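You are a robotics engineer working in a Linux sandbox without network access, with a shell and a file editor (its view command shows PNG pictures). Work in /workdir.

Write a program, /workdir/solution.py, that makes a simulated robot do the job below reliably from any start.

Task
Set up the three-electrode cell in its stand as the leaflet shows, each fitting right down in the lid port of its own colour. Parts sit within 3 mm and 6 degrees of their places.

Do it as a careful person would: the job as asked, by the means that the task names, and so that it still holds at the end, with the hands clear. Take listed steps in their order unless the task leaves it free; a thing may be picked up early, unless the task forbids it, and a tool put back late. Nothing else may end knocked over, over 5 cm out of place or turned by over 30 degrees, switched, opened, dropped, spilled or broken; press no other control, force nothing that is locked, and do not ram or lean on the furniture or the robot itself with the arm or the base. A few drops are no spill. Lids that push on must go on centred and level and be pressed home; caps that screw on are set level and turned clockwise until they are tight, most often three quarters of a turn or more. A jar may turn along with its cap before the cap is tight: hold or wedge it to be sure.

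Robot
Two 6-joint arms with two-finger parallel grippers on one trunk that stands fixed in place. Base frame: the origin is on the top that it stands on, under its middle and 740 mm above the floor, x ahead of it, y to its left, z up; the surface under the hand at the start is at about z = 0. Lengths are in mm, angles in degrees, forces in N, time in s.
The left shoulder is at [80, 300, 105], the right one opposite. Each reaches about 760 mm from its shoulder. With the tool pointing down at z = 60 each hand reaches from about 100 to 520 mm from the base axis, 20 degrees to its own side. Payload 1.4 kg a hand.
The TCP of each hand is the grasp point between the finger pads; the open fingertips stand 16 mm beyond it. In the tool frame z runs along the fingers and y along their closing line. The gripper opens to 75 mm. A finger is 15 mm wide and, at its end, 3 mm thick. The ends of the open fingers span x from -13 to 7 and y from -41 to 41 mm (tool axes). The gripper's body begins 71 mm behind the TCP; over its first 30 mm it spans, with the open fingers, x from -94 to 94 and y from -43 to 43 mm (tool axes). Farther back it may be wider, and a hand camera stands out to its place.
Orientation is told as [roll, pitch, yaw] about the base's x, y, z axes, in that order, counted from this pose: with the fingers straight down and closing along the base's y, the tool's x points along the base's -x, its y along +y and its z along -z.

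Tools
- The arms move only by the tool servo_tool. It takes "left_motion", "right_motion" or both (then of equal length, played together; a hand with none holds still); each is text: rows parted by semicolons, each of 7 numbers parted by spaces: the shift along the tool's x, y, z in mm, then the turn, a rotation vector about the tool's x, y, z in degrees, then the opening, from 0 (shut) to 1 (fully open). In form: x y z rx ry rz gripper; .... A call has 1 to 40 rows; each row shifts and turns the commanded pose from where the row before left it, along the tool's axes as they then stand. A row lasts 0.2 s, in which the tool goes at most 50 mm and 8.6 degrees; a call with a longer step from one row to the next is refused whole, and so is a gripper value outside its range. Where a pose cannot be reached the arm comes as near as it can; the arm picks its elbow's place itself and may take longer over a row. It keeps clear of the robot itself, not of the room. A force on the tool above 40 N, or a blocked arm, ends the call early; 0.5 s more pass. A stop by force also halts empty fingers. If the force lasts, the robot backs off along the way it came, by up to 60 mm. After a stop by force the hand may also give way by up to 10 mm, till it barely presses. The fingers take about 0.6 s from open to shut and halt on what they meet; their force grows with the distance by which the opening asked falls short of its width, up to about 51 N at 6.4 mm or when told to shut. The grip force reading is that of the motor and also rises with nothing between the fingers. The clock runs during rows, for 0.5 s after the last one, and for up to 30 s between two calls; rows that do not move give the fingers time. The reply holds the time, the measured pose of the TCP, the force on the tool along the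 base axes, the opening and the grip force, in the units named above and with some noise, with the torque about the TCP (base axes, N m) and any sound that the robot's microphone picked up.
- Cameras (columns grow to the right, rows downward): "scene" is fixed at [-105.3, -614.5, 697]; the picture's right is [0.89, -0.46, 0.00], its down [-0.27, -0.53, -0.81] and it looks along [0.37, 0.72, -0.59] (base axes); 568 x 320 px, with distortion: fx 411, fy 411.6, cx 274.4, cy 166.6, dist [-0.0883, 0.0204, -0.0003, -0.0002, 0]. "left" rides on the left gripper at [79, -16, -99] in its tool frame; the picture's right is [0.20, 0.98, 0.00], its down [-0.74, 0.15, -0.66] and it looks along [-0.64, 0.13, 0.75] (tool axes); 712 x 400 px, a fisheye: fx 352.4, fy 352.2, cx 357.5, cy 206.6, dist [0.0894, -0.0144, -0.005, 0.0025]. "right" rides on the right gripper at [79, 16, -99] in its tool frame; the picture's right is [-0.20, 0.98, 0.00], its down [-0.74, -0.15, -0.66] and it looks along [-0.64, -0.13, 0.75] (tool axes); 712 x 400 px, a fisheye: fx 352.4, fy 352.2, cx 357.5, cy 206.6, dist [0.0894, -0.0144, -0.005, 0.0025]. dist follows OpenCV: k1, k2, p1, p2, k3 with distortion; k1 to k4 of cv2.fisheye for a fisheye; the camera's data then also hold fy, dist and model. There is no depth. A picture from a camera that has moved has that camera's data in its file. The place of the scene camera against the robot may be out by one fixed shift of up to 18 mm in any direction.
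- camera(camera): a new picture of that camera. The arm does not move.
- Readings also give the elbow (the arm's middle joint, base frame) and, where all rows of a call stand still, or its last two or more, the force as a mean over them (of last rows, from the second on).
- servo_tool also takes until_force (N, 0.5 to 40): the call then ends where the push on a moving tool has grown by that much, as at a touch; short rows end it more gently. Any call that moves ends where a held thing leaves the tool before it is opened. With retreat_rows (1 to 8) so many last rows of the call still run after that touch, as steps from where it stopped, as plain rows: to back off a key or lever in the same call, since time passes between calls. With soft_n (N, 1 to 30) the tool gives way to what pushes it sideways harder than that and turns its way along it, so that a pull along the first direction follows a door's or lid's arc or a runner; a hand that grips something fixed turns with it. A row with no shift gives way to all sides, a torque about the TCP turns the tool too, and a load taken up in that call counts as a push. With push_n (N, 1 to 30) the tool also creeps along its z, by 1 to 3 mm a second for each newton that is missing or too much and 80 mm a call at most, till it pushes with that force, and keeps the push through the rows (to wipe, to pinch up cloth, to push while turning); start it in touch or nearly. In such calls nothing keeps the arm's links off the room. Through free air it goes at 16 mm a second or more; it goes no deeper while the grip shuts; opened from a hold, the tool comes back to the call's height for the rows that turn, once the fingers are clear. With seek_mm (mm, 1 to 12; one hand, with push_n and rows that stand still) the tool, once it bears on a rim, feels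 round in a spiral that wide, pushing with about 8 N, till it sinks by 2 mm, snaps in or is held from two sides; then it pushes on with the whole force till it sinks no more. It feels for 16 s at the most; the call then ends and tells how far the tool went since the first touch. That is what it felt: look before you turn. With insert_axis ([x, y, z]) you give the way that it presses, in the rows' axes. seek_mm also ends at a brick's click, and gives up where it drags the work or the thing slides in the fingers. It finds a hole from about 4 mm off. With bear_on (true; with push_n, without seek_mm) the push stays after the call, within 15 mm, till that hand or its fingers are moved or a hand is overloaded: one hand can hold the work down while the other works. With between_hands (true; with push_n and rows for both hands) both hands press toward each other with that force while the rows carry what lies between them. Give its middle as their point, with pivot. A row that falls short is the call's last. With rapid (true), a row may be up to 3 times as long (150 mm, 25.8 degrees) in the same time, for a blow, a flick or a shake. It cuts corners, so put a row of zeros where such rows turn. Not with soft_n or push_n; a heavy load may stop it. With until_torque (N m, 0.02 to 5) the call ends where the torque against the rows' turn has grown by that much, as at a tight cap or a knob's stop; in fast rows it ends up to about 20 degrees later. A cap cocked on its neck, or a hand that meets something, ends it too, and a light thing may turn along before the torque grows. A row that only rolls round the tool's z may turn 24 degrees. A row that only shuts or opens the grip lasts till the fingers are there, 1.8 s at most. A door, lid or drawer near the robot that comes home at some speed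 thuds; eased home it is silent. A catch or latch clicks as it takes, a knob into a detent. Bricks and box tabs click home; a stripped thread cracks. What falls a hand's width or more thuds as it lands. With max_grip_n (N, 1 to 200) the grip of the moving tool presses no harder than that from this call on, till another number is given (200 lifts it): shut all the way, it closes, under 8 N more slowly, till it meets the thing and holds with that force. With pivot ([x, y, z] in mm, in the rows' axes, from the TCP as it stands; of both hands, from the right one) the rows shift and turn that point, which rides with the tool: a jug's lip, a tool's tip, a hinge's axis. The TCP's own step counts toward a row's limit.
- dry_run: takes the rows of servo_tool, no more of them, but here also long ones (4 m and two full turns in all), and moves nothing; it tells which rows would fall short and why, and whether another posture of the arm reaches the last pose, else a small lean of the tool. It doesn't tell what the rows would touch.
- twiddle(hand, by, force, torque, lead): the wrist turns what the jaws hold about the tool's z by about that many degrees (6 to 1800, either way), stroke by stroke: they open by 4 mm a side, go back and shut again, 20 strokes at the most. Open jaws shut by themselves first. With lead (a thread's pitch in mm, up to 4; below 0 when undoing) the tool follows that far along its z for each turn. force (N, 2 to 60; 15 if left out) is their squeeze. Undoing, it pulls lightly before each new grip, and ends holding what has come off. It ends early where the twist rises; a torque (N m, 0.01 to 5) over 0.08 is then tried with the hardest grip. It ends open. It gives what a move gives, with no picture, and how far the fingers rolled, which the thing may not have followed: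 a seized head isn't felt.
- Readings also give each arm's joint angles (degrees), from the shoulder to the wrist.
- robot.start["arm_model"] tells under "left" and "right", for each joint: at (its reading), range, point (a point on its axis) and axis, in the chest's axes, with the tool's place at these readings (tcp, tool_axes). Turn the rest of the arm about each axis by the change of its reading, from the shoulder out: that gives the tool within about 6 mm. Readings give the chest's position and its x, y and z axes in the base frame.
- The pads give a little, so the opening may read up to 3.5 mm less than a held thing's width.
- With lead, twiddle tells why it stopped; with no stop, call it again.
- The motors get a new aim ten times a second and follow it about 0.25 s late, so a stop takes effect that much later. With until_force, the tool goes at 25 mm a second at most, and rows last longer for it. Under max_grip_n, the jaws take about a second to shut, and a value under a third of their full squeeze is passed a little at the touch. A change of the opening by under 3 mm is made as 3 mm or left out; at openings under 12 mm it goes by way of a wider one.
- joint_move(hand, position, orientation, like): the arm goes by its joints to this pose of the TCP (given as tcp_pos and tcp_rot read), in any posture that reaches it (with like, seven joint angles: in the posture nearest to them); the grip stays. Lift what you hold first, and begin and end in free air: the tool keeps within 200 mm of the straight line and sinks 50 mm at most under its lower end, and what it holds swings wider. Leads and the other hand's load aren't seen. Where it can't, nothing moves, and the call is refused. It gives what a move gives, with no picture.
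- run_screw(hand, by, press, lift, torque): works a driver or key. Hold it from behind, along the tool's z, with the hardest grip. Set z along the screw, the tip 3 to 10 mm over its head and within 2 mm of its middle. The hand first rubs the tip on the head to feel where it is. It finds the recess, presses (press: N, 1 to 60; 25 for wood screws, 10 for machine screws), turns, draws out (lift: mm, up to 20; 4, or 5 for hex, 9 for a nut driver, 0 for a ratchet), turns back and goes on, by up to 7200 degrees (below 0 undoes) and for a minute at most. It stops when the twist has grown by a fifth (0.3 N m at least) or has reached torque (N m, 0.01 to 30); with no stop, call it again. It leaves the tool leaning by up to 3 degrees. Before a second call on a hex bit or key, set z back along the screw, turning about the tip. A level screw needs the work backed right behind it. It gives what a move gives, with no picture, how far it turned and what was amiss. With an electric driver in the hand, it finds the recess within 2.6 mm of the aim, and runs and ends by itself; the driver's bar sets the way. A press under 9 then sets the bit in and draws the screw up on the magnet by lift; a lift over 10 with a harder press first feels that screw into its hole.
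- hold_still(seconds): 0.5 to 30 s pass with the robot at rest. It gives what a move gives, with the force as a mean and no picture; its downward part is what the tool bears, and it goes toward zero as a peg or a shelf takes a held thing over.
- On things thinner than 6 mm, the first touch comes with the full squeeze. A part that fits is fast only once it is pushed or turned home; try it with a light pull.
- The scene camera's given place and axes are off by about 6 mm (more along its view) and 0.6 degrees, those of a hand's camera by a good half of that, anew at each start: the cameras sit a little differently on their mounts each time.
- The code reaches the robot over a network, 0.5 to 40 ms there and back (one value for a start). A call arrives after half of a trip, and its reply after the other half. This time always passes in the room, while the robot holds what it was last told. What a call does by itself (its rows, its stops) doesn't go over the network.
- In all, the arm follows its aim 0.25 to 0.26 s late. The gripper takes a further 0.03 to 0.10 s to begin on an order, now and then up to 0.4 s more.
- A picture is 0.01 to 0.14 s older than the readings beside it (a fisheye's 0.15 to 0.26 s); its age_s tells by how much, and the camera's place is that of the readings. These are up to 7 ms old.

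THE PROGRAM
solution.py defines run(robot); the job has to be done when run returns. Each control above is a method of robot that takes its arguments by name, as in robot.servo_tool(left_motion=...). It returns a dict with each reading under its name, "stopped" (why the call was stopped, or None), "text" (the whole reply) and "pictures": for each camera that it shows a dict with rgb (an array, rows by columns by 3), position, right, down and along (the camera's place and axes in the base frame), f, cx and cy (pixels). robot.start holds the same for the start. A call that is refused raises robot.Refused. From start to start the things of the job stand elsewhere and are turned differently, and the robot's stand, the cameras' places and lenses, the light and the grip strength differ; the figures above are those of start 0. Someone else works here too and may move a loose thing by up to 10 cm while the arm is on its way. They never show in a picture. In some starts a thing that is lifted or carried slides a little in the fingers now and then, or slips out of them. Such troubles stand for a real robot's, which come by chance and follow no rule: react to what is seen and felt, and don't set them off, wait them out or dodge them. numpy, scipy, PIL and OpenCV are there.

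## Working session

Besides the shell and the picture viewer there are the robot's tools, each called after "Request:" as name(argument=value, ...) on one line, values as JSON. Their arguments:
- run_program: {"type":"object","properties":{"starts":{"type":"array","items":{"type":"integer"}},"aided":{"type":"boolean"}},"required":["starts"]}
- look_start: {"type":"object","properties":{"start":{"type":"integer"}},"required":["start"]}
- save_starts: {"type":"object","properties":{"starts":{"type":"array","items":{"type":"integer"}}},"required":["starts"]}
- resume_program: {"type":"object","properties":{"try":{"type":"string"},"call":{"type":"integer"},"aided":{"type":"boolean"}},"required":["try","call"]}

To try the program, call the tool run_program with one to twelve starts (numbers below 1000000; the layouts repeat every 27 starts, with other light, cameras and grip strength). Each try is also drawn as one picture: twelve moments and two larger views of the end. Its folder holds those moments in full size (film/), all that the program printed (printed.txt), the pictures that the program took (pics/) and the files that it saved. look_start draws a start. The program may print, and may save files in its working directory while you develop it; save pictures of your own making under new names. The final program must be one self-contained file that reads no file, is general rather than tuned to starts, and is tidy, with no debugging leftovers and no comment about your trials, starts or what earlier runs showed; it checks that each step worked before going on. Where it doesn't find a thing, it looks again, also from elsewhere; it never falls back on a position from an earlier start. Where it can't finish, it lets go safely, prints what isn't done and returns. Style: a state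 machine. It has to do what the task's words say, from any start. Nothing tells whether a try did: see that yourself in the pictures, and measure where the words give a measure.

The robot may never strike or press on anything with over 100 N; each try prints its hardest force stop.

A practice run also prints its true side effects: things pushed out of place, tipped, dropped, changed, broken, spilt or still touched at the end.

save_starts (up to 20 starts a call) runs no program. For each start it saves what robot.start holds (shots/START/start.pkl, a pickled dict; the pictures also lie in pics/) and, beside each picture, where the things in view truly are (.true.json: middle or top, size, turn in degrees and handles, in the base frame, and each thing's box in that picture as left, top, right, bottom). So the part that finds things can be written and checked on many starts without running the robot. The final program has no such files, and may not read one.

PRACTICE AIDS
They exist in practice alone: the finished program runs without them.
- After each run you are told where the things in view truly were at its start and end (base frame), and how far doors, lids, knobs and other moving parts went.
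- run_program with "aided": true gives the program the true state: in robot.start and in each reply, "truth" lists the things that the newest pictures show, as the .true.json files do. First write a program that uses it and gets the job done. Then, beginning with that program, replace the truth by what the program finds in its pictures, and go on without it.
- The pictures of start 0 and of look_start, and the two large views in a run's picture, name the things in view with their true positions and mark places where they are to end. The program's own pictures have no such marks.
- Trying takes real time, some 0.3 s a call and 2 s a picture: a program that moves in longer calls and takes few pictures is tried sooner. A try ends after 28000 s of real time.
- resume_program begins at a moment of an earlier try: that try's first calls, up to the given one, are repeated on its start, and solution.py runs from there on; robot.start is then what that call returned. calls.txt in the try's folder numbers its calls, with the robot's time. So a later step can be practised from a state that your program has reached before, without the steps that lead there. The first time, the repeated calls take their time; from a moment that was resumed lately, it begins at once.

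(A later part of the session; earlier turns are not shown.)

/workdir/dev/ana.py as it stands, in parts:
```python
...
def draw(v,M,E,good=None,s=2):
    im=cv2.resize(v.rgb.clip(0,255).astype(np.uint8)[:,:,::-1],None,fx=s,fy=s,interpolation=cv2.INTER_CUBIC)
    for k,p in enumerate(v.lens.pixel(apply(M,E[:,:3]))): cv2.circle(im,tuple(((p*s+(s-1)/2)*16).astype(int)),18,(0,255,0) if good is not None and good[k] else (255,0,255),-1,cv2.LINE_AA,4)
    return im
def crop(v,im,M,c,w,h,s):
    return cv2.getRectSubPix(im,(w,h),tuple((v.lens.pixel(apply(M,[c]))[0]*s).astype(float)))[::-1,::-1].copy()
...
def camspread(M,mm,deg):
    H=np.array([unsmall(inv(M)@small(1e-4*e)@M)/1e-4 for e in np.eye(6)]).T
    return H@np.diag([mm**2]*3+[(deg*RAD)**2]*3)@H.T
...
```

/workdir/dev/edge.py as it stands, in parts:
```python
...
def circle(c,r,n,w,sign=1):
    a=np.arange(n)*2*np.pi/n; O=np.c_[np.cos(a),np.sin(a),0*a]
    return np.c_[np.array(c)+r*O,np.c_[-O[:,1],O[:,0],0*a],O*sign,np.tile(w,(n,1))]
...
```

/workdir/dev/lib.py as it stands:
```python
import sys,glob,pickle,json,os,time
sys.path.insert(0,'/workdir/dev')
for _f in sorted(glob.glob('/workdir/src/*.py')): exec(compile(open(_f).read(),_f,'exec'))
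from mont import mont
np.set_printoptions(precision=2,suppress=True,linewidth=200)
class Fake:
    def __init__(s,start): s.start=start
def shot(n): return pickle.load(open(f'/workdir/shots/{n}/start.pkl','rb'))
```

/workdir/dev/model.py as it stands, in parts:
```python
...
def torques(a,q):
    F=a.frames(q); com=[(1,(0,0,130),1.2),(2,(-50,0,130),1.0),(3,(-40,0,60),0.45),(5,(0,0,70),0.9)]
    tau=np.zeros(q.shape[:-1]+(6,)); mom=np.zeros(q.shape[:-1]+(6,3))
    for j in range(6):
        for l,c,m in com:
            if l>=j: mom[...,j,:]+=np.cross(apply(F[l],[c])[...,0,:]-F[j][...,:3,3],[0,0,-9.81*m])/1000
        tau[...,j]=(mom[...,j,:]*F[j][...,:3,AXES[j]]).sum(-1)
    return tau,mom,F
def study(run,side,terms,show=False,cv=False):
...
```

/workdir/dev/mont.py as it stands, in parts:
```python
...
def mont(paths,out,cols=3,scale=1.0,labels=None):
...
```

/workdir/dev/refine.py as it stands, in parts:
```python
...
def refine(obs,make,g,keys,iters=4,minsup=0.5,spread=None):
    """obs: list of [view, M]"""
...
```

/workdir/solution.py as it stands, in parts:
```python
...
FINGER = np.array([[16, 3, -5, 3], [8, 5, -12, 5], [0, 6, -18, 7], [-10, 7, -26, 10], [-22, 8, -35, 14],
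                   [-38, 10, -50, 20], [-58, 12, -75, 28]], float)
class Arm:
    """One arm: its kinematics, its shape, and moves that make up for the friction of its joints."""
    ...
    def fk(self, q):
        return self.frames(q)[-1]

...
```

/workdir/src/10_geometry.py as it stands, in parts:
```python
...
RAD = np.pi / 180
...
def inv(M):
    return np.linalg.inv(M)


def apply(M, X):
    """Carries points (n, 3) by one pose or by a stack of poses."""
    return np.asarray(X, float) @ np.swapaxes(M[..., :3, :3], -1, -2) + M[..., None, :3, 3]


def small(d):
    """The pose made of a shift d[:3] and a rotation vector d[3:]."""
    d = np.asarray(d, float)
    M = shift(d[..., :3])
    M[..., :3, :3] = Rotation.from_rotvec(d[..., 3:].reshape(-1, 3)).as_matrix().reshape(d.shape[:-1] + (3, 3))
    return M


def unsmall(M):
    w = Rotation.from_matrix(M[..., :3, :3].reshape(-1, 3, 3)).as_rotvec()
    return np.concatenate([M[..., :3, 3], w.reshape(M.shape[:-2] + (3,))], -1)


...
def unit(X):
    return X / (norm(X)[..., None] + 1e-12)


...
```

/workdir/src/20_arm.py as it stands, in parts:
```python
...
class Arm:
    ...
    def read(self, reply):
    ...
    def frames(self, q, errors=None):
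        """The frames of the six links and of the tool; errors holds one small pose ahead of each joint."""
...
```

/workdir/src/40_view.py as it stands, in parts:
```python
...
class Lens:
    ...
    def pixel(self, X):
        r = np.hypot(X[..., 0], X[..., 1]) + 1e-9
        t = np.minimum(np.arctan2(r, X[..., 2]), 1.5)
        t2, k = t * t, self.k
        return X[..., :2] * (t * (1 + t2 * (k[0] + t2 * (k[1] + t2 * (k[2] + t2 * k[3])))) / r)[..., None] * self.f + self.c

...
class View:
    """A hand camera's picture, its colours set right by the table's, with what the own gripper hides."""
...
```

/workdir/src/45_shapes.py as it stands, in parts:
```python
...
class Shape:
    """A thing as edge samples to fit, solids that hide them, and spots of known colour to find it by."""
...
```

```bash
cd /workdir; cat dev/model.py; cat dev/x_collect.py; cat dev/mont.py; ls /tmp/*.pkl; ls shots/0 shots/0/pics; cat shots/0/pics/000_left.true.json | head -80
```

```text
from lib import *
from scipy.optimize import least_squares
def torques(a,q):
    F=a.frames(q); com=[(1,(0,0,130),1.2),(2,(-50,0,130),1.0),(3,(-40,0,60),0.45),(5,(0,0,70),0.9)]
    tau=np.zeros(q.shape[:-1]+(6,)); mom=np.zeros(q.shape[:-1]+(6,3))
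    for j in range(6):
        for l,c,m in com:
            if l>=j: mom[...,j,:]+=np.cross(apply(F[l],[c])[...,0,:]-F[j][...,:3,3],[0,0,-9.81*m])/1000
        tau[...,j]=(mom[...,j,:]*F[j][...,:3,AXES[j]]).sum(-1)
    return tau,mom,F
def study(run,side,terms,show=False,cv=False):
    out,T0,T1,G=pickle.load(open(f'/tmp/{run}.pkl','rb'))
    from raw import data
    O=[o for o in data(run,side,W.get((run,side),0))[1] if o['k'] not in BAD.get(run,()) and o['q'][1]>-1.1]
    a=Arm(Fake(shot(0)),side); a.base,a.mount=G[side]; T=(T0,T1)[W.get((run,side),0)]['stand']
    q=np.array([o['q'] for o in O]); Mm=np.array([o['M'] for o in O]); tau,mom,F=torques(a,q); n=len(q)
    way=np.sign(np.diff(np.vstack([q[:1],q]),axis=0))
    spec={'off':(6,3*RAD),'mount':(6,np.r_[4,4,4,[0.6*RAD]*3]),'stand':(3,np.r_[.4,.4,.4*RAD]),'flex':(6,np.array([.3,.3,.3,1,1,1])*RAD),'gain':(6,0.02),'geo':(36,np.tile(np.r_[1.5,1.5,1.5,[0.5*RAD]*3],6)),
          'base':(6,np.r_[15,15,8,[1*RAD]*3]),'back':(6,0.5*RAD),'way':(6,0.3*RAD),'harm':(12,1*RAD),'harm2':(12,0.5*RAD),'bend':(6,np.array([.1,.1,.1,.5,.5,.5])*RAD),'f':(1,0.01),'len':(18,3.)}
    terms=['off','mount','stand','base']+terms; sig=np.concatenate([np.broadcast_to(spec[t][1],spec[t][0]) for t in terms]); cut=np.cumsum([spec[t][0] for t in terms])[:-1]
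    def resid(x):
        p=dict(zip(terms,np.split(x*sig,cut))); dq=p['off']+0*q; e=np.zeros((n,6,6))
        if 'flex' in p: dq=dq+p['flex']*tau
        if 'gain' in p: dq=dq+p['gain']*(q-[0,0,1.8,1,0,0])
        if 'back' in p: dq=dq+p['back']*np.tanh(tau/0.1)
        if 'way' in p: dq=dq+p['way']*way
        if 'harm' in p: dq=dq+p['harm'][:6]*np.sin(q)+p['harm'][6:]*np.cos(q)
        if 'harm2' in p: dq=dq+p['harm2'][:6]*np.sin(2*q)+p['harm2'][6:]*np.cos(2*q)
        if 'geo' in p: e=e+p['geo'].reshape(6,6)
        if 'len' in p: e[:,:,:3]+=p['len'].reshape(6,3)
        if 'base' in p: e[:,0]+=p['base']
        if 'bend' in p:
            for j in range(6):
                Rj=(F[j]@turn(AXES[j],-q[:,j]))[:,:3,:3]; m=np.einsum('nij,ni->nj',Rj,mom[:,j]); m[:,AXES[j]]=0; e[:,j,3:]+=p['bend'][j]*m
        C=a.frames(q+dq,small(e))[-1]@a.mount@small(p['mount']); S=upright(T['centre'][0]+p['stand'][0],T['centre'][1]+p['stand'][1],0,T['yaw']*RAD+p['stand'][2])
        M=Mm.copy()
        if 'f' in p: M[:,2,3]*=1+p['f'][0]
        return unsmall(inv(M)@inv(C)@S),p
    Wt=[]
    for o in O:
        H=np.array([unsmall(inv(o['M'])@inv(a.mount)@small(1e-4*e)@a.mount@o['M'])/1e-4 for e in np.eye(6)]).T
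        Wt.append(np.linalg.cholesky(np.linalg.inv(np.linalg.inv(o['L'])+H@np.diag([0.3**2]*3+[(0.07*RAD)**2]*3)@H.T)).T)
    Wt=np.array(Wt)
    f=lambda x:np.r_[np.einsum('nij,nj->ni',Wt,resid(x)[0]).ravel(),x]
    s=least_squares(f,np.zeros(len(sig)),method='lm'); r,p=resid(s.x); J=s.jac
    ev=s.fun@s.fun+np.linalg.slogdet(J.T@J)[1]
    print(run[4:],side[0],n,terms[4:],'chi/dof %.2f evid %.0f'%((s.fun[:6*n]**2).mean(),ev),'rms',np.sqrt((r**2).mean(0))/[1,1,1,RAD,RAD,RAD])
    if show:
        print({o['k']:int(c) for o,c in zip(O,(s.fun[:6*n].reshape(-1,6)**2).mean(1)) if c>3})
        for t in terms: print('   ',t,(p[t]/np.where(np.broadcast_to(spec[t][1],spec[t][0])<0.2,RAD,1)))
BAD={'009_start20':(35,36)}
W={('009_start18','right'):1,('009_start18','left'):0}
if __name__=='__main__':
  for run,side in (('009_start20','left'),('009_start18','right'),('009_start13','left')):
    for t in ([],['flex'],['gain'],['geo'],['len'],['back'],['way'],['harm'],['bend'],['f']): study(run,side,t,not t)

import pickle
def truth_blocks(T):
    B=[]
    for n,t in T.items():
        x,y,z=t['centre']; s=t['size']; yaw=t['yaw']*RAD
        if n=='leaflet':
            for k in range(5):
                c=apply(upright(x,y,0,yaw),[[0,-96+k*33+(192-k*33)/2,0]])[0]
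                B.append((c[0],c[1],yaw,210,(192-k*33)/2,0,53*(k+1)))
        elif n=='electrode holder': B+= [(x,y,yaw,115,35,0,8),(x,y,yaw,105,13,0,78)]
        elif n=='cell stand': B+=[(x,y,yaw,70,55,0,16),(x,y,0,0,0,37,35)]
        else: B.append((x,y,0,0,0,max(s[:2])/2,t['foot_top_z'][1]))
    return B
def run(robot):
    T={t['name']:t for t in robot.start['truth']}
    A={s:Arm(robot,s) for s in ('left','right')}; log=[]; errs=[]
    lens={s:Lens(robot.start['pictures'][s]) for s in A}
    def room(s):
        o=A['left' if s=='right' else 'right']; c,r=o.balls(o.frames(o.q),o.hand_balls(o.width))
        return Room(A[s],truth_blocks(T),np.c_[c,r],A[s].hand_balls(A[s].width))
    def pic(s,tag):
        r=robot.camera(camera=s); log.append(dict(side=s,pic=r['pictures'][s],reply=A[s].reply,tag=tag,aim=A[s].aim,sag=A[s].sag.copy()))
        for t in r['truth']: T[t['name']]=t
    def home(a,az): return a.ik(hand_pose(a.base+[200*np.cos(az),200*np.sin(az),215],az,20*RAD))
    for s,a in A.items():
        pic(s,'start'); a.opening=0
        q=a.ik(hand_pose(a.base+[300*np.cos(a.q[0]),300*np.sin(a.q[0]),215],a.q[0],20*RAD))
        a.follow(np.linspace(a.q,q,20),150); a.follow(np.linspace(a.q,home(a,a.q[0]),20),150)
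        for az in (0,-60*a.mirror*RAD): a.follow(np.linspace(a.q,home(a,az),20),150); pic(s,'survey')
    for s,a in A.items():
        o=A['left' if s=='right' else 'right']; o.follow(np.linspace(o.q,home(o,-80*o.mirror*RAD),20),200)
        near=norm(np.array(T['cell stand']['centre'])-a.base)<400
        for name,n,dist,elev in PLAN(near):
            if name not in T: continue
            R=room(s); c=np.array(T[name]['centre'],float)+[0,0,40*(name=='electrode holder')]
            q=RNG.uniform(a.low+4*RAD,a.high-4*RAD,(150000,6)); q[:,0]=RNG.uniform(-100,100,len(q))*RAD
            F=a.fk(q); C=F@a.mount; X=apply(inv(C),c[None])[:,0]; uv=lens[s].pixel(X); d=norm(X); el=np.arcsin((C[:,2,3]-c[2])/d)/RAD
            ok=lens[s].holds(uv,70)&((uv[:,1]<150)|(np.abs(uv[:,0]-340)>170))&(d>dist[0])&(d<dist[1])&(el>elev)&(F[:,0,3]>40)&(F[:,0,3]<480)&(np.abs(a.ik(F)-q).max(1)<1e-3)
            q=q[ok]; q=q[R.clearance(q)>30]
            if len(q)<n: print('few',s,name,len(q)); continue
            pick=[q[0]]
            for _ in range(n-1): pick.append(q[np.argmax(distances(q*[1,1,1,1,1,.5],np.array(pick)*[1,1,1,1,1,.5]).min(1))])
            while pick:
                g=pick.pop(int(np.argmin([effort(p-a.q) for p in pick])))
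                try: path=R.route(a.q,g)
                except Trouble as e: print(e); continue
                if not a.follow(path,220): print('stop',a.reply['text'][-400:])
                e=[norm(a.fk(g)[:3,3]-a.tcp[:3,3])]
                if len(pick)%3==0:
                    for _ in range(4): a.follow(g[None],100); e.append(norm(a.fk(g)[:3,3]-a.tcp[:3,3]))
                    errs.append(e)
                pic(s,name)
        a.follow(room(s).route(a.q,home(a,0)),200)
        print(s,np.round(a.drag/RAD,2),np.round(a.sag/RAD,2))
    print(np.round(np.median(errs,0),2),np.round(np.percentile(errs,90,0),2))
    pickle.dump((robot.start,log,T),open('log.pkl','wb'))
def PLAN(near):
    return [('cell stand',36,(130,420),20),('cell lid',7,(100,200),15),('glass cell',7,(120,250),15),('electrode holder',14,(130,260),5)] if near else [('cell stand',20,(150,520),20),('electrode holder',6,(130,300),5)]
import sys,cv2,numpy as np
def mont(paths,out,cols=3,scale=1.0,labels=None):
    ims=[]
    for i,p in enumerate(paths):
        im=cv2.imread(p) if isinstance(p,str) else p.copy()
        if scale!=1: im=cv2.resize(im,None,fx=scale,fy=scale,interpolation=cv2.INTER_CUBIC if scale>1 else cv2.INTER_AREA)
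        lab=labels[i] if labels else (p[-34:] if isinstance(p,str) else str(i))
        cv2.putText(im,lab,(3,14),cv2.FONT_HERSHEY_SIMPLEX,0.45,(0,255,255),1)
        ims.append(im)
    h=max(i.shape[0] for i in ims); w=max(i.shape[1] for i in ims)
    rows=(len(ims)+cols-1)//cols
    M=np.zeros((rows*h,cols*w,3),np.uint8)
    for i,im in enumerate(ims):
        M[i//cols*h:i//cols*h+im.shape[0],i%cols*w:i%cols*w+im.shape[1]]=im
    cv2.imwrite(out,M)
if __name__=='__main__':
    mont(sys.argv[4:],sys.argv[1],int(sys.argv[2]),float(sys.argv[3]))
/tmp/008_start2.pkl
/tmp/009_start13.pkl
/tmp/009_start18.pkl
/tmp/009_start20.pkl
/tmp/cal.pkl
shots/0:
pics
start.pkl

shots/0/pics:
000_left.json
000_left.png
000_left.true.json
000_right.json
000_right.png
000_right.true.json
000_scene.json
000_scene.png
000_scene.true.json
{"time_s": 0.0, "things": [{"name": "cell stand", "centre": [293.0, 167.0, 18.0], "size": [140.0, 110.0, 35.0], "yaw": -149.0, "tilt": 0, "foot_top_z": [0.0, 35.0], "box": [-43, -227, 319, 80]}, {"name": "glass cell", "centre": [370.0, 338.0, 35.0], "size": [57.0, 57.0, 70.0], "yaw": 109.0, "tilt": 0, "foot_top_z": [0.0, 70.0], "box": [381, 15, 515, 158]}, {"name": "cell lid", "centre": [352.0, 427.0, 10.0], "size": [59.0, 59.0, 20.0], "yaw": 163.0, "tilt": 0, "foot_top_z": [0.0, 20.0], "box": [514, 28, 610, 128]}, {"name": "port stopper", "centre": [137.0, -91.0, 77.0], "size": [12.0, 12.0, 32.0], "yaw": -93.0, "tilt": 0, "foot_top_z": [61.0, 93.0]}, {"name": "gas tube", "centre": [134.0, -171.0, 66.0], "size": [12.0, 12.0, 100.0], "yaw": -93.0, "tilt": 0, "foot_top_z": [16.0, 116.0]}, {"name": "counter electrode", "centre": [141.0, -11.0, 73.0], "size": [12.0, 12.0, 114.0], "yaw": -93.0, "tilt": 0, "foot_top_z": [16.0, 130.0]}, {"name": "reference electrode",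 "centre": [136.0, -131.0, 80.0], "size": [12.0, 12.0, 128.0], "yaw": -93.0, "tilt": 0, "foot_top_z": [16.0, 144.0]}, {"name": "working electrode", "centre": [139.0, -51.0, 87.0], "size": [12.0, 12.0, 142.0], "yaw": -93.0, "tilt": 0, "foot_top_z": [16.0, 158.0]}, {"name": "leaflet", "centre": [536.0, 200.0, 133.0], "size": [420.0, 193.0, 265.0], "yaw": -90.0, "tilt": 0, "foot_top_z": [0.0, 265.0], "box": [-71, 52, 505, 624]}, {"name": "cap", "centre": [610.0, -310.0, 129.0], "size": [47.0, 47.0, 26.0], "yaw": -80.0, "tilt": 0, "foot_top_z": [116.0, 142.0]}, {"name": "lab bottle", "centre": [610.0, -310.0, 68.0], "size": [70.0, 70.0, 136.0], "yaw": -80.0, "tilt": 0, "foot_top_z": [0.0, 136.0]}, {"name": "conical flask", "centre": [610.0, -430.0, 73.0], "size": [84.0, 84.0, 145.0], "yaw": -90.0, "tilt": 0, "foot_top_z": [0.0, 145.0]}, {"name": "electrode holder", "centre": [137.0, -91.0, 39.0], "size": [230.0, 70.0, 78.0], "yaw": -93.0, "tilt": 0, "foot_top_z": [0.0, 78.0]}, {"name": "box of nitrile gloves", "centre": [610.0, 650.0, 33.0], "size": [215.0, 122.0, 66.0], "yaw": -86.0, "tilt": 0, "foot_top_z": [0.0, 66.0], "box": [522, 268, 680, 383]}]}
```

View /workdir/start0/pics/000_scene.png

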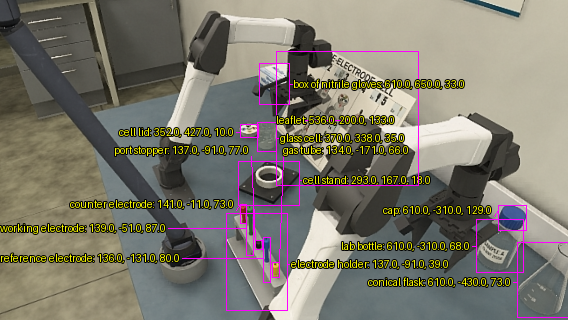

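```bash
cd /workdir/dev; cat raw.py; cat > m2.py <<'E'
from model import *
for run,side in (('009_start20','left'),('009_start18','right'),('009_start13','left')):
    for t in (['back'],['back','flex'],['back','geo'],['back','flex','geo'],['back','flex','bend'],['back','flex','gain'],['back','flex','harm'],['back','flex','way'],['back','flex','harm','geo','bend','way']): study(run,side,t,t==['back','flex'])
E
time python3 m2.py
```

```text
from lib import *; from model import torques
def data(run,side,w=0):
    out,T0,T1,G=pickle.load(open(f'/tmp/{run}.pkl','rb'))
    a=Arm(Fake(shot(0)),side); a.base,a.mount=G[side]
    O=[o for o in out if o['side']==side and len(o['E'])>100 and o['w']==w and norm((a.fk(o['q'])-o['tcp'])[:3,3])<1 and not(run[-2:]=='13' and side=='left' and o['k']>31) and not (w and o['k']<40)]
    T=(T0,T1)[w]['stand']; Tt=np.array([upright(*T['centre'][:2],0,T['yaw']*RAD)@inv(o['M'])@inv(a.mount) for o in O]); Tr=np.array([o['tcp'] for o in O]); q=np.array([o['q'] for o in O])
    return a,O,q,Tt,Tr,T
def fit(name,cols,y,lam=1e-3):
    A=np.stack(cols,-1).reshape(-1,len(cols)); y=y.ravel(); w=np.ones(len(y))
    for _ in range(8):
        x=np.linalg.solve(A.T@(A*w[:,None])+lam*np.eye(len(cols)),A.T@(w*y)); r=y-A@x; s=1.48*np.median(np.abs(r)); w=1/(1+(r/(2.5*s))**2)
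    print('  ',name,'mad %.2f rms %.2f'%(s*np.sqrt(len(y)/(len(y)-len(cols))),r.std()),x); return r.reshape(-1,3)
if __name__=='__main__':
  for run,side,w in (('009_start20','left',0),('009_start18','right',1),('009_start13','left',0),('009_start18','left',0),('009_start20','right',0)):
    a,O,q,Tt,Tr,T=data(run,side,w); n=len(q); print(run,side,n)
    tau,mom,F=torques(a,q); ax=[F[j][:,:3,AXES[j]] for j in range(6)]; I=[np.tile(e,(n,1)) for e in np.eye(3)]; tool=[Tr[:,:3,k] for k in range(3)]
    rot=unsmall(Tt@inv(Tr))[:,3:]/RAD; dp=(Tt-Tr)[:,:3,3]
    base=[ax[0],ax[1],ax[4]]+tool
    fit('rot',base,rot); fit('rot+base',base+I[:2],rot); fit('rot+flex',base+[ax[j]*tau[:,j,None] for j in (1,2,3,4,5)],rot)
    lev=[np.cross(ax[j],Tr[:,:3,3]-F[j][:,:3,3])*RAD for j in range(6)]
    fit('pos',lev[:5]+tool+I,dp); fit('pos+flex',lev[:5]+tool+I+[lev[j]*tau[:,j,None] for j in (1,2,3)],dp)
start20 l 22 ['back'] chi/dof 3.58 evid 631 rms [1.05 1.16 0.94 0.26 0.26 0.18]
start20 l 22 ['back', 'flex'] chi/dof 3.43 evid 632 rms [1.1  1.18 0.92 0.24 0.24 0.18]
{7: 8, 12: 3, 13: 5, 18: 3, 22: 4, 23: 3, 24: 3, 25: 10, 27: 4, 29: 3, 31: 3, 33: 3}
    off [-0.05 -0.36  0.17 -3.9   1.36 -1.  ]
    mount [ 0.85  0.53  0.26 -0.11 -0.07 -0.17]
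    stand [ 0.01 -0.   -0.  ]
    base [-11.71   4.91   1.19   0.38  -1.04  -0.01]
    back [0.   0.52 0.   0.3  0.26 0.  ]
    flex [0.   0.04 0.02 0.01 0.08 0.  ]
start20 l 22 ['back', 'geo'] chi/dof 2.61 evid 566 rms [0.97 1.02 0.74 0.24 0.25 0.15]
start20 l 22 ['back', 'flex', 'geo'] chi/dof 2.24 evid 541 rms [0.95 0.89 0.68 0.21 0.23 0.15]
start20 l 22 ['back', 'flex', 'bend'] chi/dof 3.34 evid 631 rms [1.07 1.15 0.92 0.24 0.23 0.18]
start20 l 22 ['back', 'flex', 'gain'] chi/dof 3.05 evid 617 rms [1.2  1.04 0.81 0.24 0.26 0.22]
start20 l 22 ['back', 'flex', 'harm'] chi/dof 3.00 evid 633 rms [1.17 1.04 0.79 0.25 0.25 0.21]
start20 l 22 ['back', 'flex', 'way'] chi/dof 3.24 evid 640 rms [1.01 1.2  0.91 0.23 0.22 0.18]
start20 l 22 ['back', 'flex', 'harm', 'geo', 'bend', 'way'] chi/dof 1.42 evid 520 rms [0.83 0.52 0.67 0.15 0.21 0.15]
start18 r 19 ['back'] chi/dof 2.85 evid 478 rms [1.42 0.88 0.55 0.2  0.14 0.14]
start18 r 19 ['back', 'flex'] chi/dof 2.30 evid 435 rms [1.32 0.81 0.43 0.13 0.12 0.15]
{50: 9, 64: 3, 65: 20}
    off [ 0.14 -0.23 -0.17  0.39  1.03 -0.28]
    mount [ 3.97  3.25  4.69  0.23  0.25 -0.03]
    stand [-0.   -0.    0.01]
    base [ 4.99  2.72  0.07  0.03 -0.7   0.02]
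    back [ 0.    0.27 -0.    0.13  0.26  0.  ]
    flex [ 0.    0.04  0.12  0.4  -0.08  0.  ]
start18 r 19 ['back', 'geo'] chi/dof 2.30 evid 475 rms [1.26 0.69 0.48 0.18 0.14 0.16]
start18 r 19 ['back', 'flex', 'geo'] chi/dof 2.06 evid 462 rms [1.27 0.73 0.44 0.14 0.11 0.15]
start18 r 19 ['back', 'flex', 'bend'] chi/dof 2.24 evid 438 rms [1.34 0.77 0.42 0.13 0.11 0.14]
start18 r 19 ['back', 'flex', 'gain'] chi/dof 2.23 evid 460 rms [1.33 0.8  0.4  0.13 0.11 0.14]
start18 r 19 ['back', 'flex', 'harm'] chi/dof 1.96 evid 451 rms [1.31 0.73 0.35 0.1  0.11 0.14]
start18 r 19 ['back', 'flex', 'way'] chi/dof 2.25 evid 459 rms [1.31 0.86 0.4  0.14 0.12 0.15]
start18 r 19 ['back', 'flex', 'harm', 'geo', 'bend', 'way'] chi/dof 1.69 evid 501 rms [1.24 0.82 0.37 0.11 0.11 0.16]
start13 l 20 ['back'] chi/dof 2.83 evid 496 rms [0.65 0.82 0.85 0.23 0.17 0.19]
start13 l 20 ['back', 'flex'] chi/dof 2.59 evid 487 rms [0.58 0.8  0.86 0.22 0.13 0.17]
{12: 3, 13: 9, 18: 6, 22: 5, 24: 4, 30: 3}
    off [ 0.5  -0.33  0.06  3.77  0.62 -0.85]
    mount [-1.93  1.12  2.24 -0.42 -0.08  0.  ]
    stand [-0.01 -0.    0.03]
    base [17.65  0.8  -3.23  0.25 -0.61  0.06]
    back [0.   0.27 0.   0.33 0.06 0.  ]
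    flex [0.   0.05 0.11 0.13 0.51 0.  ]
start13 l 20 ['back', 'geo'] chi/dof 2.21 evid 477 rms [0.63 0.61 0.8  0.19 0.17 0.16]
start13 l 20 ['back', 'flex', 'geo'] chi/dof 2.07 evid 478 rms [0.58 0.64 0.78 0.18 0.14 0.15]
start13 l 20 ['back', 'flex', 'bend'] chi/dof 2.33 evid 465 rms [0.56 0.71 0.85 0.2  0.13 0.17]
start13 l 20 ['back', 'flex', 'gain'] chi/dof 2.47 evid 507 rms [0.56 0.76 0.8  0.21 0.14 0.17]
start13 l 20 ['back', 'flex', 'harm'] chi/dof 2.31 evid 508 rms [0.52 0.71 0.79 0.19 0.13 0.18]
start13 l 20 ['back', 'flex', 'way'] chi/dof 2.46 evid 503 rms [0.63 0.74 0.82 0.22 0.13 0.17]
start13 l 20 ['back', 'flex', 'harm', 'geo', 'bend', 'way'] chi/dof 1.48 evid 495 rms [0.5  0.52 0.59 0.14 0.13 0.14]
real	0m7.484s
user	0m7.745s
sys	0m0.200s
```

```bash
cd /workdir/dev; cat > m3.py <<'E'
from model import *
for run,side in (('009_start20','right'),('009_start18','left'),('009_start13','right')):
    try: study(run,side,['back','flex'],True)
    except Exception as e: print(e)
ims=[]
for n in (0,5):
  S=shot(n)
  for s in ('left','right'):
    a=Arm(Fake(S),s); v=View(S['pictures'][s],a,a.tcp@a.mount); M=inv(a.mount)
    im=cv2.resize((255*(v.rgb/255).clip(0,1)**0.6).astype(np.uint8)[:,:,::-1],None,fx=3,fy=3,interpolation=cv2.INTER_CUBIC)
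    for side in (-1,1):
        for z,near,far,th in FINGER:
            for p in ([near,side*37.5,z],[far,side*37.5,z],[near,side*(37.5+th),z]):
                cv2.circle(im,tuple((v.lens.pixel(apply(M,[p]))[0]*3+1).astype(int)),2,(0,0,255),-1)
        ims.append(crop(v,im,M,[0,side*42,-5],380,420,3))
mont(ims,'/tmp/m1.png',4)
E
python3 m3.py
```

```text
start20 r 15 ['back', 'flex'] chi/dof 8.48 evid 930 rms [1.2  2.25 2.47 0.45 0.2  0.16]
{73: 4, 74: 3, 75: 4, 76: 61, 77: 4, 80: 3, 84: 20, 87: 11, 91: 3}
    off [-0.97  0.81  2.03  2.61 -1.61  3.25]
    mount [ 0.13  1.48  1.57 -0.31 -0.3  -0.08]
    stand [-0.01  0.   -0.06]
    base [11.32 -3.67 -1.84  0.14 -1.22 -0.11]
    back [0.   0.29 0.06 0.32 0.12 0.  ]
    flex [ 0.    0.01 -0.31  0.66  0.61  0.  ]
start18 l 17 ['back', 'flex'] chi/dof 5.12 evid 679 rms [0.96 1.43 1.83 0.2  0.22 0.18]
{6: 3, 11: 14, 13: 31, 16: 10, 17: 6, 24: 4}
    off [-0.31  0.56  0.49  1.09 -2.18 -0.02]
    mount [-1.65  1.5  -0.43  0.16 -0.33 -0.18]
    stand [-0.    0.    0.02]
    base [ 2.45 -3.32 -1.2  -0.06 -1.24 -0.03]
    back [0.   0.01 0.01 0.03 0.07 0.  ]
    flex [ 0.    0.02 -0.04 -0.01  0.42  0.  ]
start13 r 13 ['back', 'flex'] chi/dof 0.72 evid 218 rms [0.55 0.79 0.54 0.17 0.18 0.07]
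{}
    off [-0.17  0.54  0.09 -0.33 -2.31 -2.86]
    mount [-1.59 -0.93  4.65 -0.11  0.06  0.02]
    stand [-0.    0.   -0.03]
    base [ 5.54 -1.42 -0.24 -0.01 -1.31 -0.02]
    back [0.   0.09 0.   0.23 0.22 0.  ]
    flex [0.   0.06 0.04 0.32 0.48 0.  ]Traceback (most recent call last):
  File "/workdir/dev/m3.py", line 15, in <module>
    ims.append(crop(v,im,M,[0,side*42,-5],380,420,3))
               ^^^^
NameError: name 'crop' is not defined
```

View /tmp/m1.png

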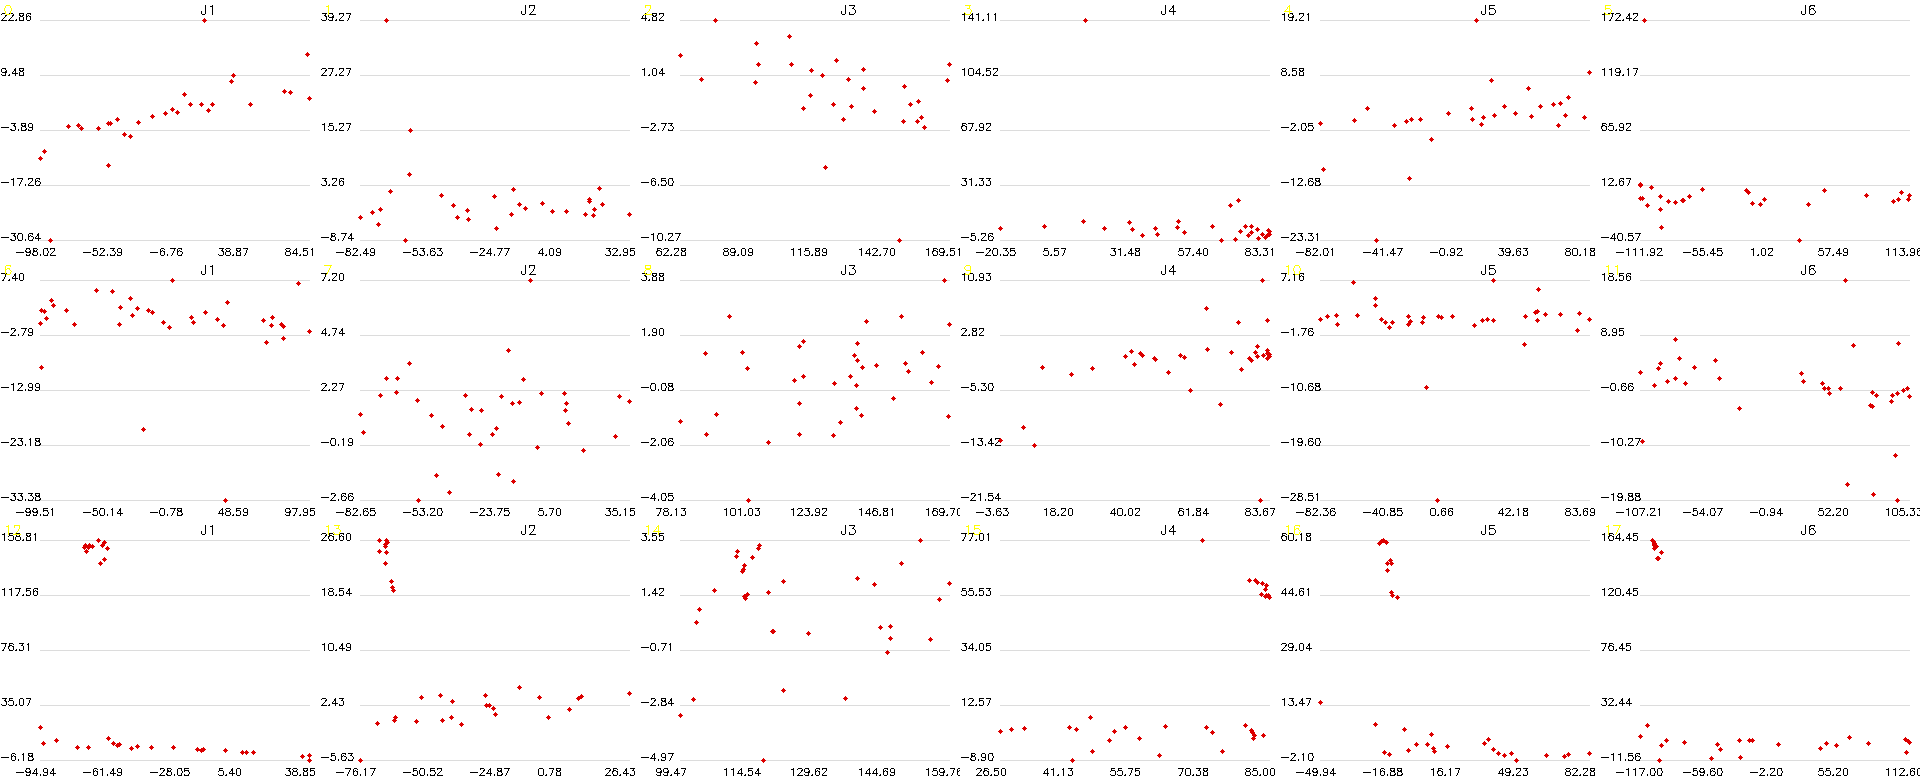

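```bash
cd /workdir/dev; sed -i 's/^from model import \*/from ana import */; /study(/d; /except Exception/d; /^for run,side/d' m3.py; python3 m3.py
python3 - <<'E'
import re
s=open('/workdir/dev/model.py').read()
s=s.replace("    if show:\n","""    if show:
        e=np.zeros((6,6)); e[0]=p['base']; q0=Arm(Fake(shot(0)),side).q; t0=torques(a,q0[None])[0][0]; print('   start err',(a.frames(q0+p['off']+p['back']*np.tanh(t0/0.1)+p['flex']*t0,small(e))[-1]-a.fk(q0))[:3,3])
""")
open('/workdir/dev/model.py','w').write(s)
E
python3 -c "
from model import *
for run in ('009_start20','009_start18','009_start13'):
  for side in ('left','right'): study(run,side,['back','flex'],True)" | grep 'start err'
```

```text
   start err [ 0.47 -1.    1.35]
   start err [-5.42 -2.97 -0.19]
   start err [-5.69  1.18  2.11]
   start err [-0.23  0.28  1.04]
   start err [-2.76  1.16  0.41]
   start err [2.3  1.98 0.48]
```

View /tmp/m1.png

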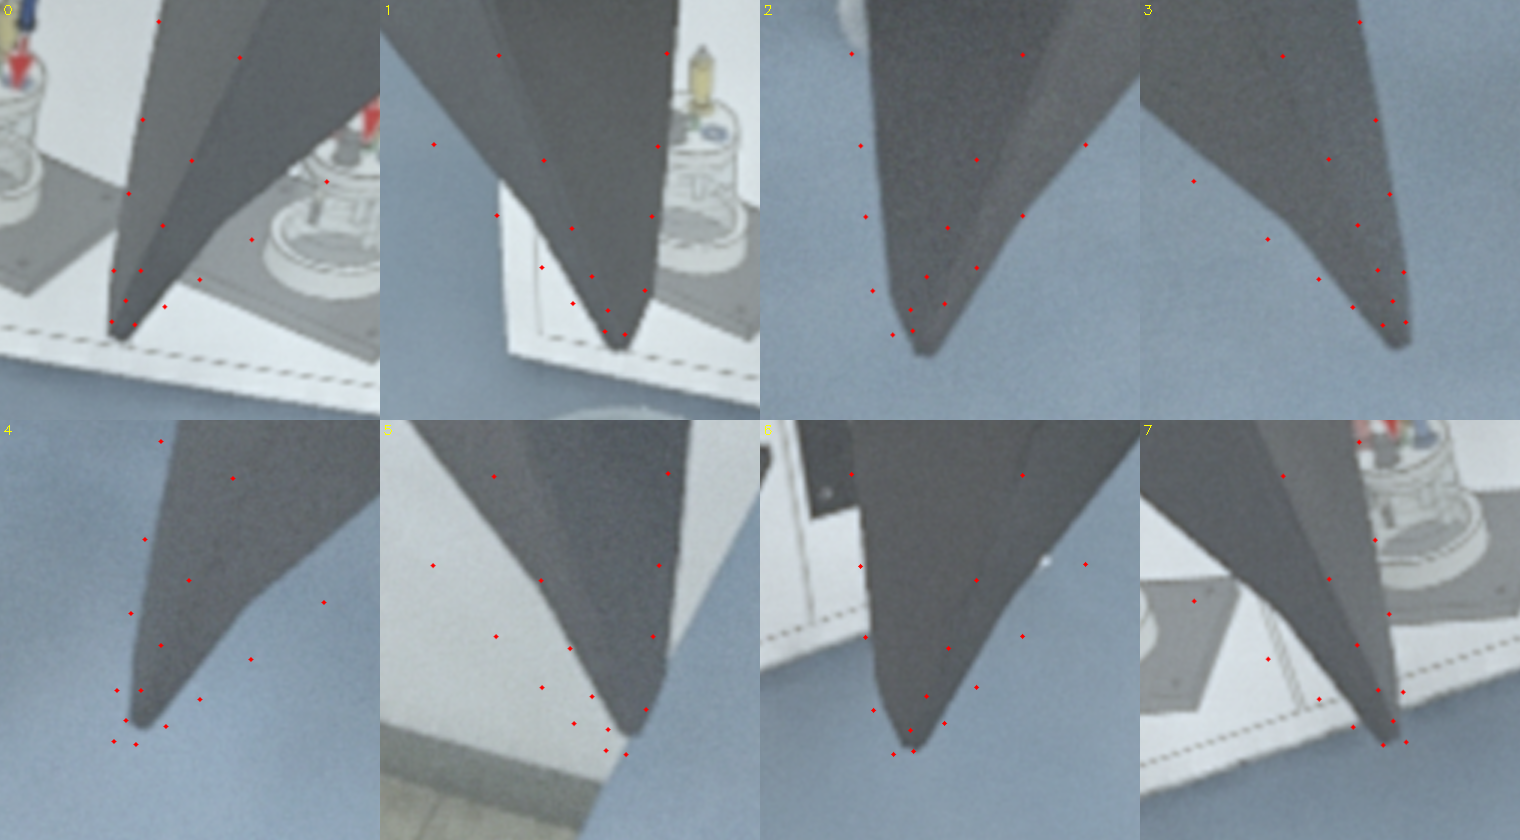

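```bash
cd /workdir/dev; cat > fing2.py <<'E'
from refine import *
def finger_shape(g,width=75):
    s=Shape()
    for side in (-1,1):
        inner=np.array([[g['f0'],0,g['z0']],[g['f1'],0,g['z1']],[g['f2'],0,-30]])
        outer=np.array([[g['n0'],g['t0'],g['z0']],[g['n1'],g['t1'],g['z2']],[g['n2'],g['t2'],-30]])
        for line,out,ns in ((inner,-side,(6,14)),(outer,side,(12,10))):
            if width<5 and out==-side: continue
            line=(line+[0,width/2,0])*[1,side,1]
            for a,b,n in zip(line,line[1:],ns): s.add(np.linspace(a,b,n+2)[1:-1],unit(b-a),[0,out,0],([1,0,-1],)*2,DARK,False)
        s.add(np.array([[g['f0']+0.0,side*(width/2+y),g['z3']] for y in (0.6,1,1.4)]),[0,1,0],[0,0,1],([1,0,-1],)*2,DARK,False)
    return s
g=dict(f0=-5,z0=16,f1=-17,z1=2,f2=-42,n0=3,t0=3,n1=7,t1=8,z2=-8,n2=9,t2=17,z3=16.5)
if __name__=='__main__':
  obs=[]
  for n in list(range(14))+list(range(15,39))+[41]:
    S=shot(n)
    for s in ('left','right'):
        a=Arm(Fake(S),s); v=View(S['pictures'][s],a,a.tcp@a.mount); v.hidden[:]=False; obs.append([v,inv(a.mount)]); v.n=n
  sp=camspread(obs[0][1],2.5,0.35)
  g=refine(obs,finger_shape,g,['f0','f1','z1','f2','t0','t1','z2','t2','z3'],8,0.25,sp)
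  D=[];ims=[]
  for v,M in obs:
    F=Fit(v,finger_shape(g),M,sp,anyw); D.append(np.r_[unsmall(inv(M)@F.M)/[1,1,1,RAD,RAD,RAD],F.support,np.median(np.abs(F.miss))]); v.slopes={}
    if len(ims)<4: ims.append(crop(v,draw(v,F.M,F.E,F.good,3),F.M,[0,0,-8],900,400,3))
  D=np.array(D); print(D[::2].mean(0),D[1::2].mean(0),D.std(0),np.sort(D[:,6])[:8],sep='\n'); mont(ims,'/tmp/m1.png',2)
E
time python3 fing2.py
```

```text
78 res 0.891 sup 0.40 {'f0': -5.34, 'f1': -16.61, 'z1': 3.29, 'f2': -41.75, 't0': 2.61, 't1': 7.97, 'z2': -8.32, 't2': 16.1, 'z3': 16.78}
78 res 0.379 sup 0.56 {'f0': -9.53, 'f1': -19.51, 'z1': 4.58, 'f2': -42.38, 't0': 0.52, 't1': 4.22, 'z2': -4.44, 't2': 12.45, 'z3': 20.06}
sd [0.28 0.26 0.43 0.22 0.13 0.34 1.03 0.12 0.6 ]
[ 3.31 -0.13 -1.83 -0.49  0.09  0.37  0.57  0.35]
[ 3.68 -0.5  -3.19  0.53  0.08 -0.4   0.56  0.38]
[3.43 1.66 2.61 0.55 0.24 0.41 0.05 0.09]
[0.43 0.44 0.47 0.48 0.48 0.49 0.49 0.5 ]
real	0m32.111s
user	0m29.419s
sys	0m2.783s
```

View /tmp/m1.png

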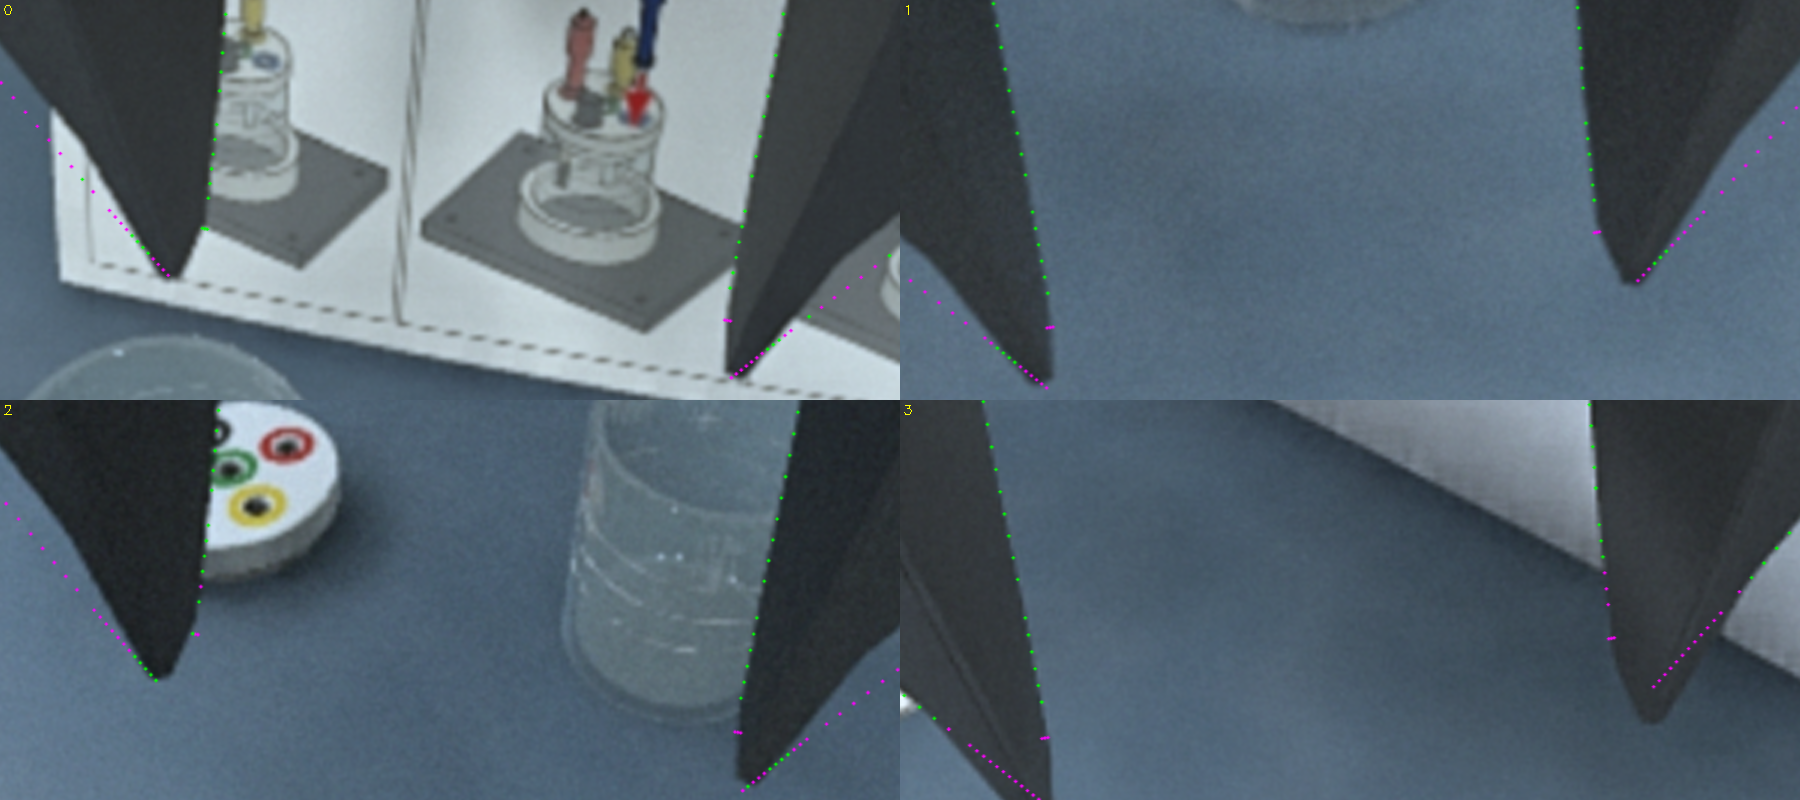

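```bash
cd /workdir/dev; python3 - <<'E'
s=open('fing2.py').read()
a=s.index('def finger_shape'); b=s.index("if __name__")
s=s[:a]+'''def finger_shape(g,width=75):
    s=Shape()
    for side in (-1,1):
        line=np.array([[g['f2'],0,-22],[g['f0'],0,16],[g['n0'],0,16],[g['n0'],g['t0'],16],[g['n1'],g['t1'],g['z2']],[g['n2'],g['t2'],-22]])
        line=(line+[0,width/2,0])*[1,side,1]
        for a,b,n,out in zip(line,line[1:],(14,6,2,10,10),([0,-side,0],[0,-side,0],[1,0,1],[0,side,0],[0,side,0])):
            s.add(np.linspace(a,b,n+2)[1:-1],unit(b-a),out,([1,0,-1],)*2,DARK,False)
    return s
g=dict(f0=-5,f2=-35,n0=3.5,t0=2,n1=7,t1=5,z2=-2,n2=9,t2=12)
'''+s[b:]
s=s.replace("['f0','f1','z1','f2','t0','t1','z2','t2','z3'],8","['f0','f2','n0','t0','t1','z2','t2','n1','n2'],12")
open('fing2.py','w').write(s)
E
time python3 fing2.py
```

```text
78 res 0.754 sup 0.46 {'f0': -5.72, 'f2': -35.02, 'n0': 3.83, 't0': 2.51, 't1': 4.2, 'z2': 0.8, 't2': 11.81, 'n1': 6.59, 'n2': 9.23}
78 res 0.237 sup 0.71 {'f0': -8.11, 'f2': -36.17, 'n0': 4.44, 't0': 2.82, 't1': 5.46, 'z2': -3.83, 't2': 10.89, 'n1': 5.57, 'n2': 10.72}
sd [0.3  0.29 0.29 0.01 0.05 0.26 0.41 0.3  0.41]
[ 2.13 -0.24 -0.02 -0.16  0.13 -0.11  0.72  0.22]
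[ 2.54 -0.37 -1.24  0.21  0.09  0.12  0.7   0.24]
[2.88 1.66 3.26 0.25 0.13 0.21 0.04 0.05]
[0.57 0.57 0.61 0.62 0.64 0.64 0.68 0.68]
real	0m47.181s
user	0m44.743s
sys	0m2.595s
```

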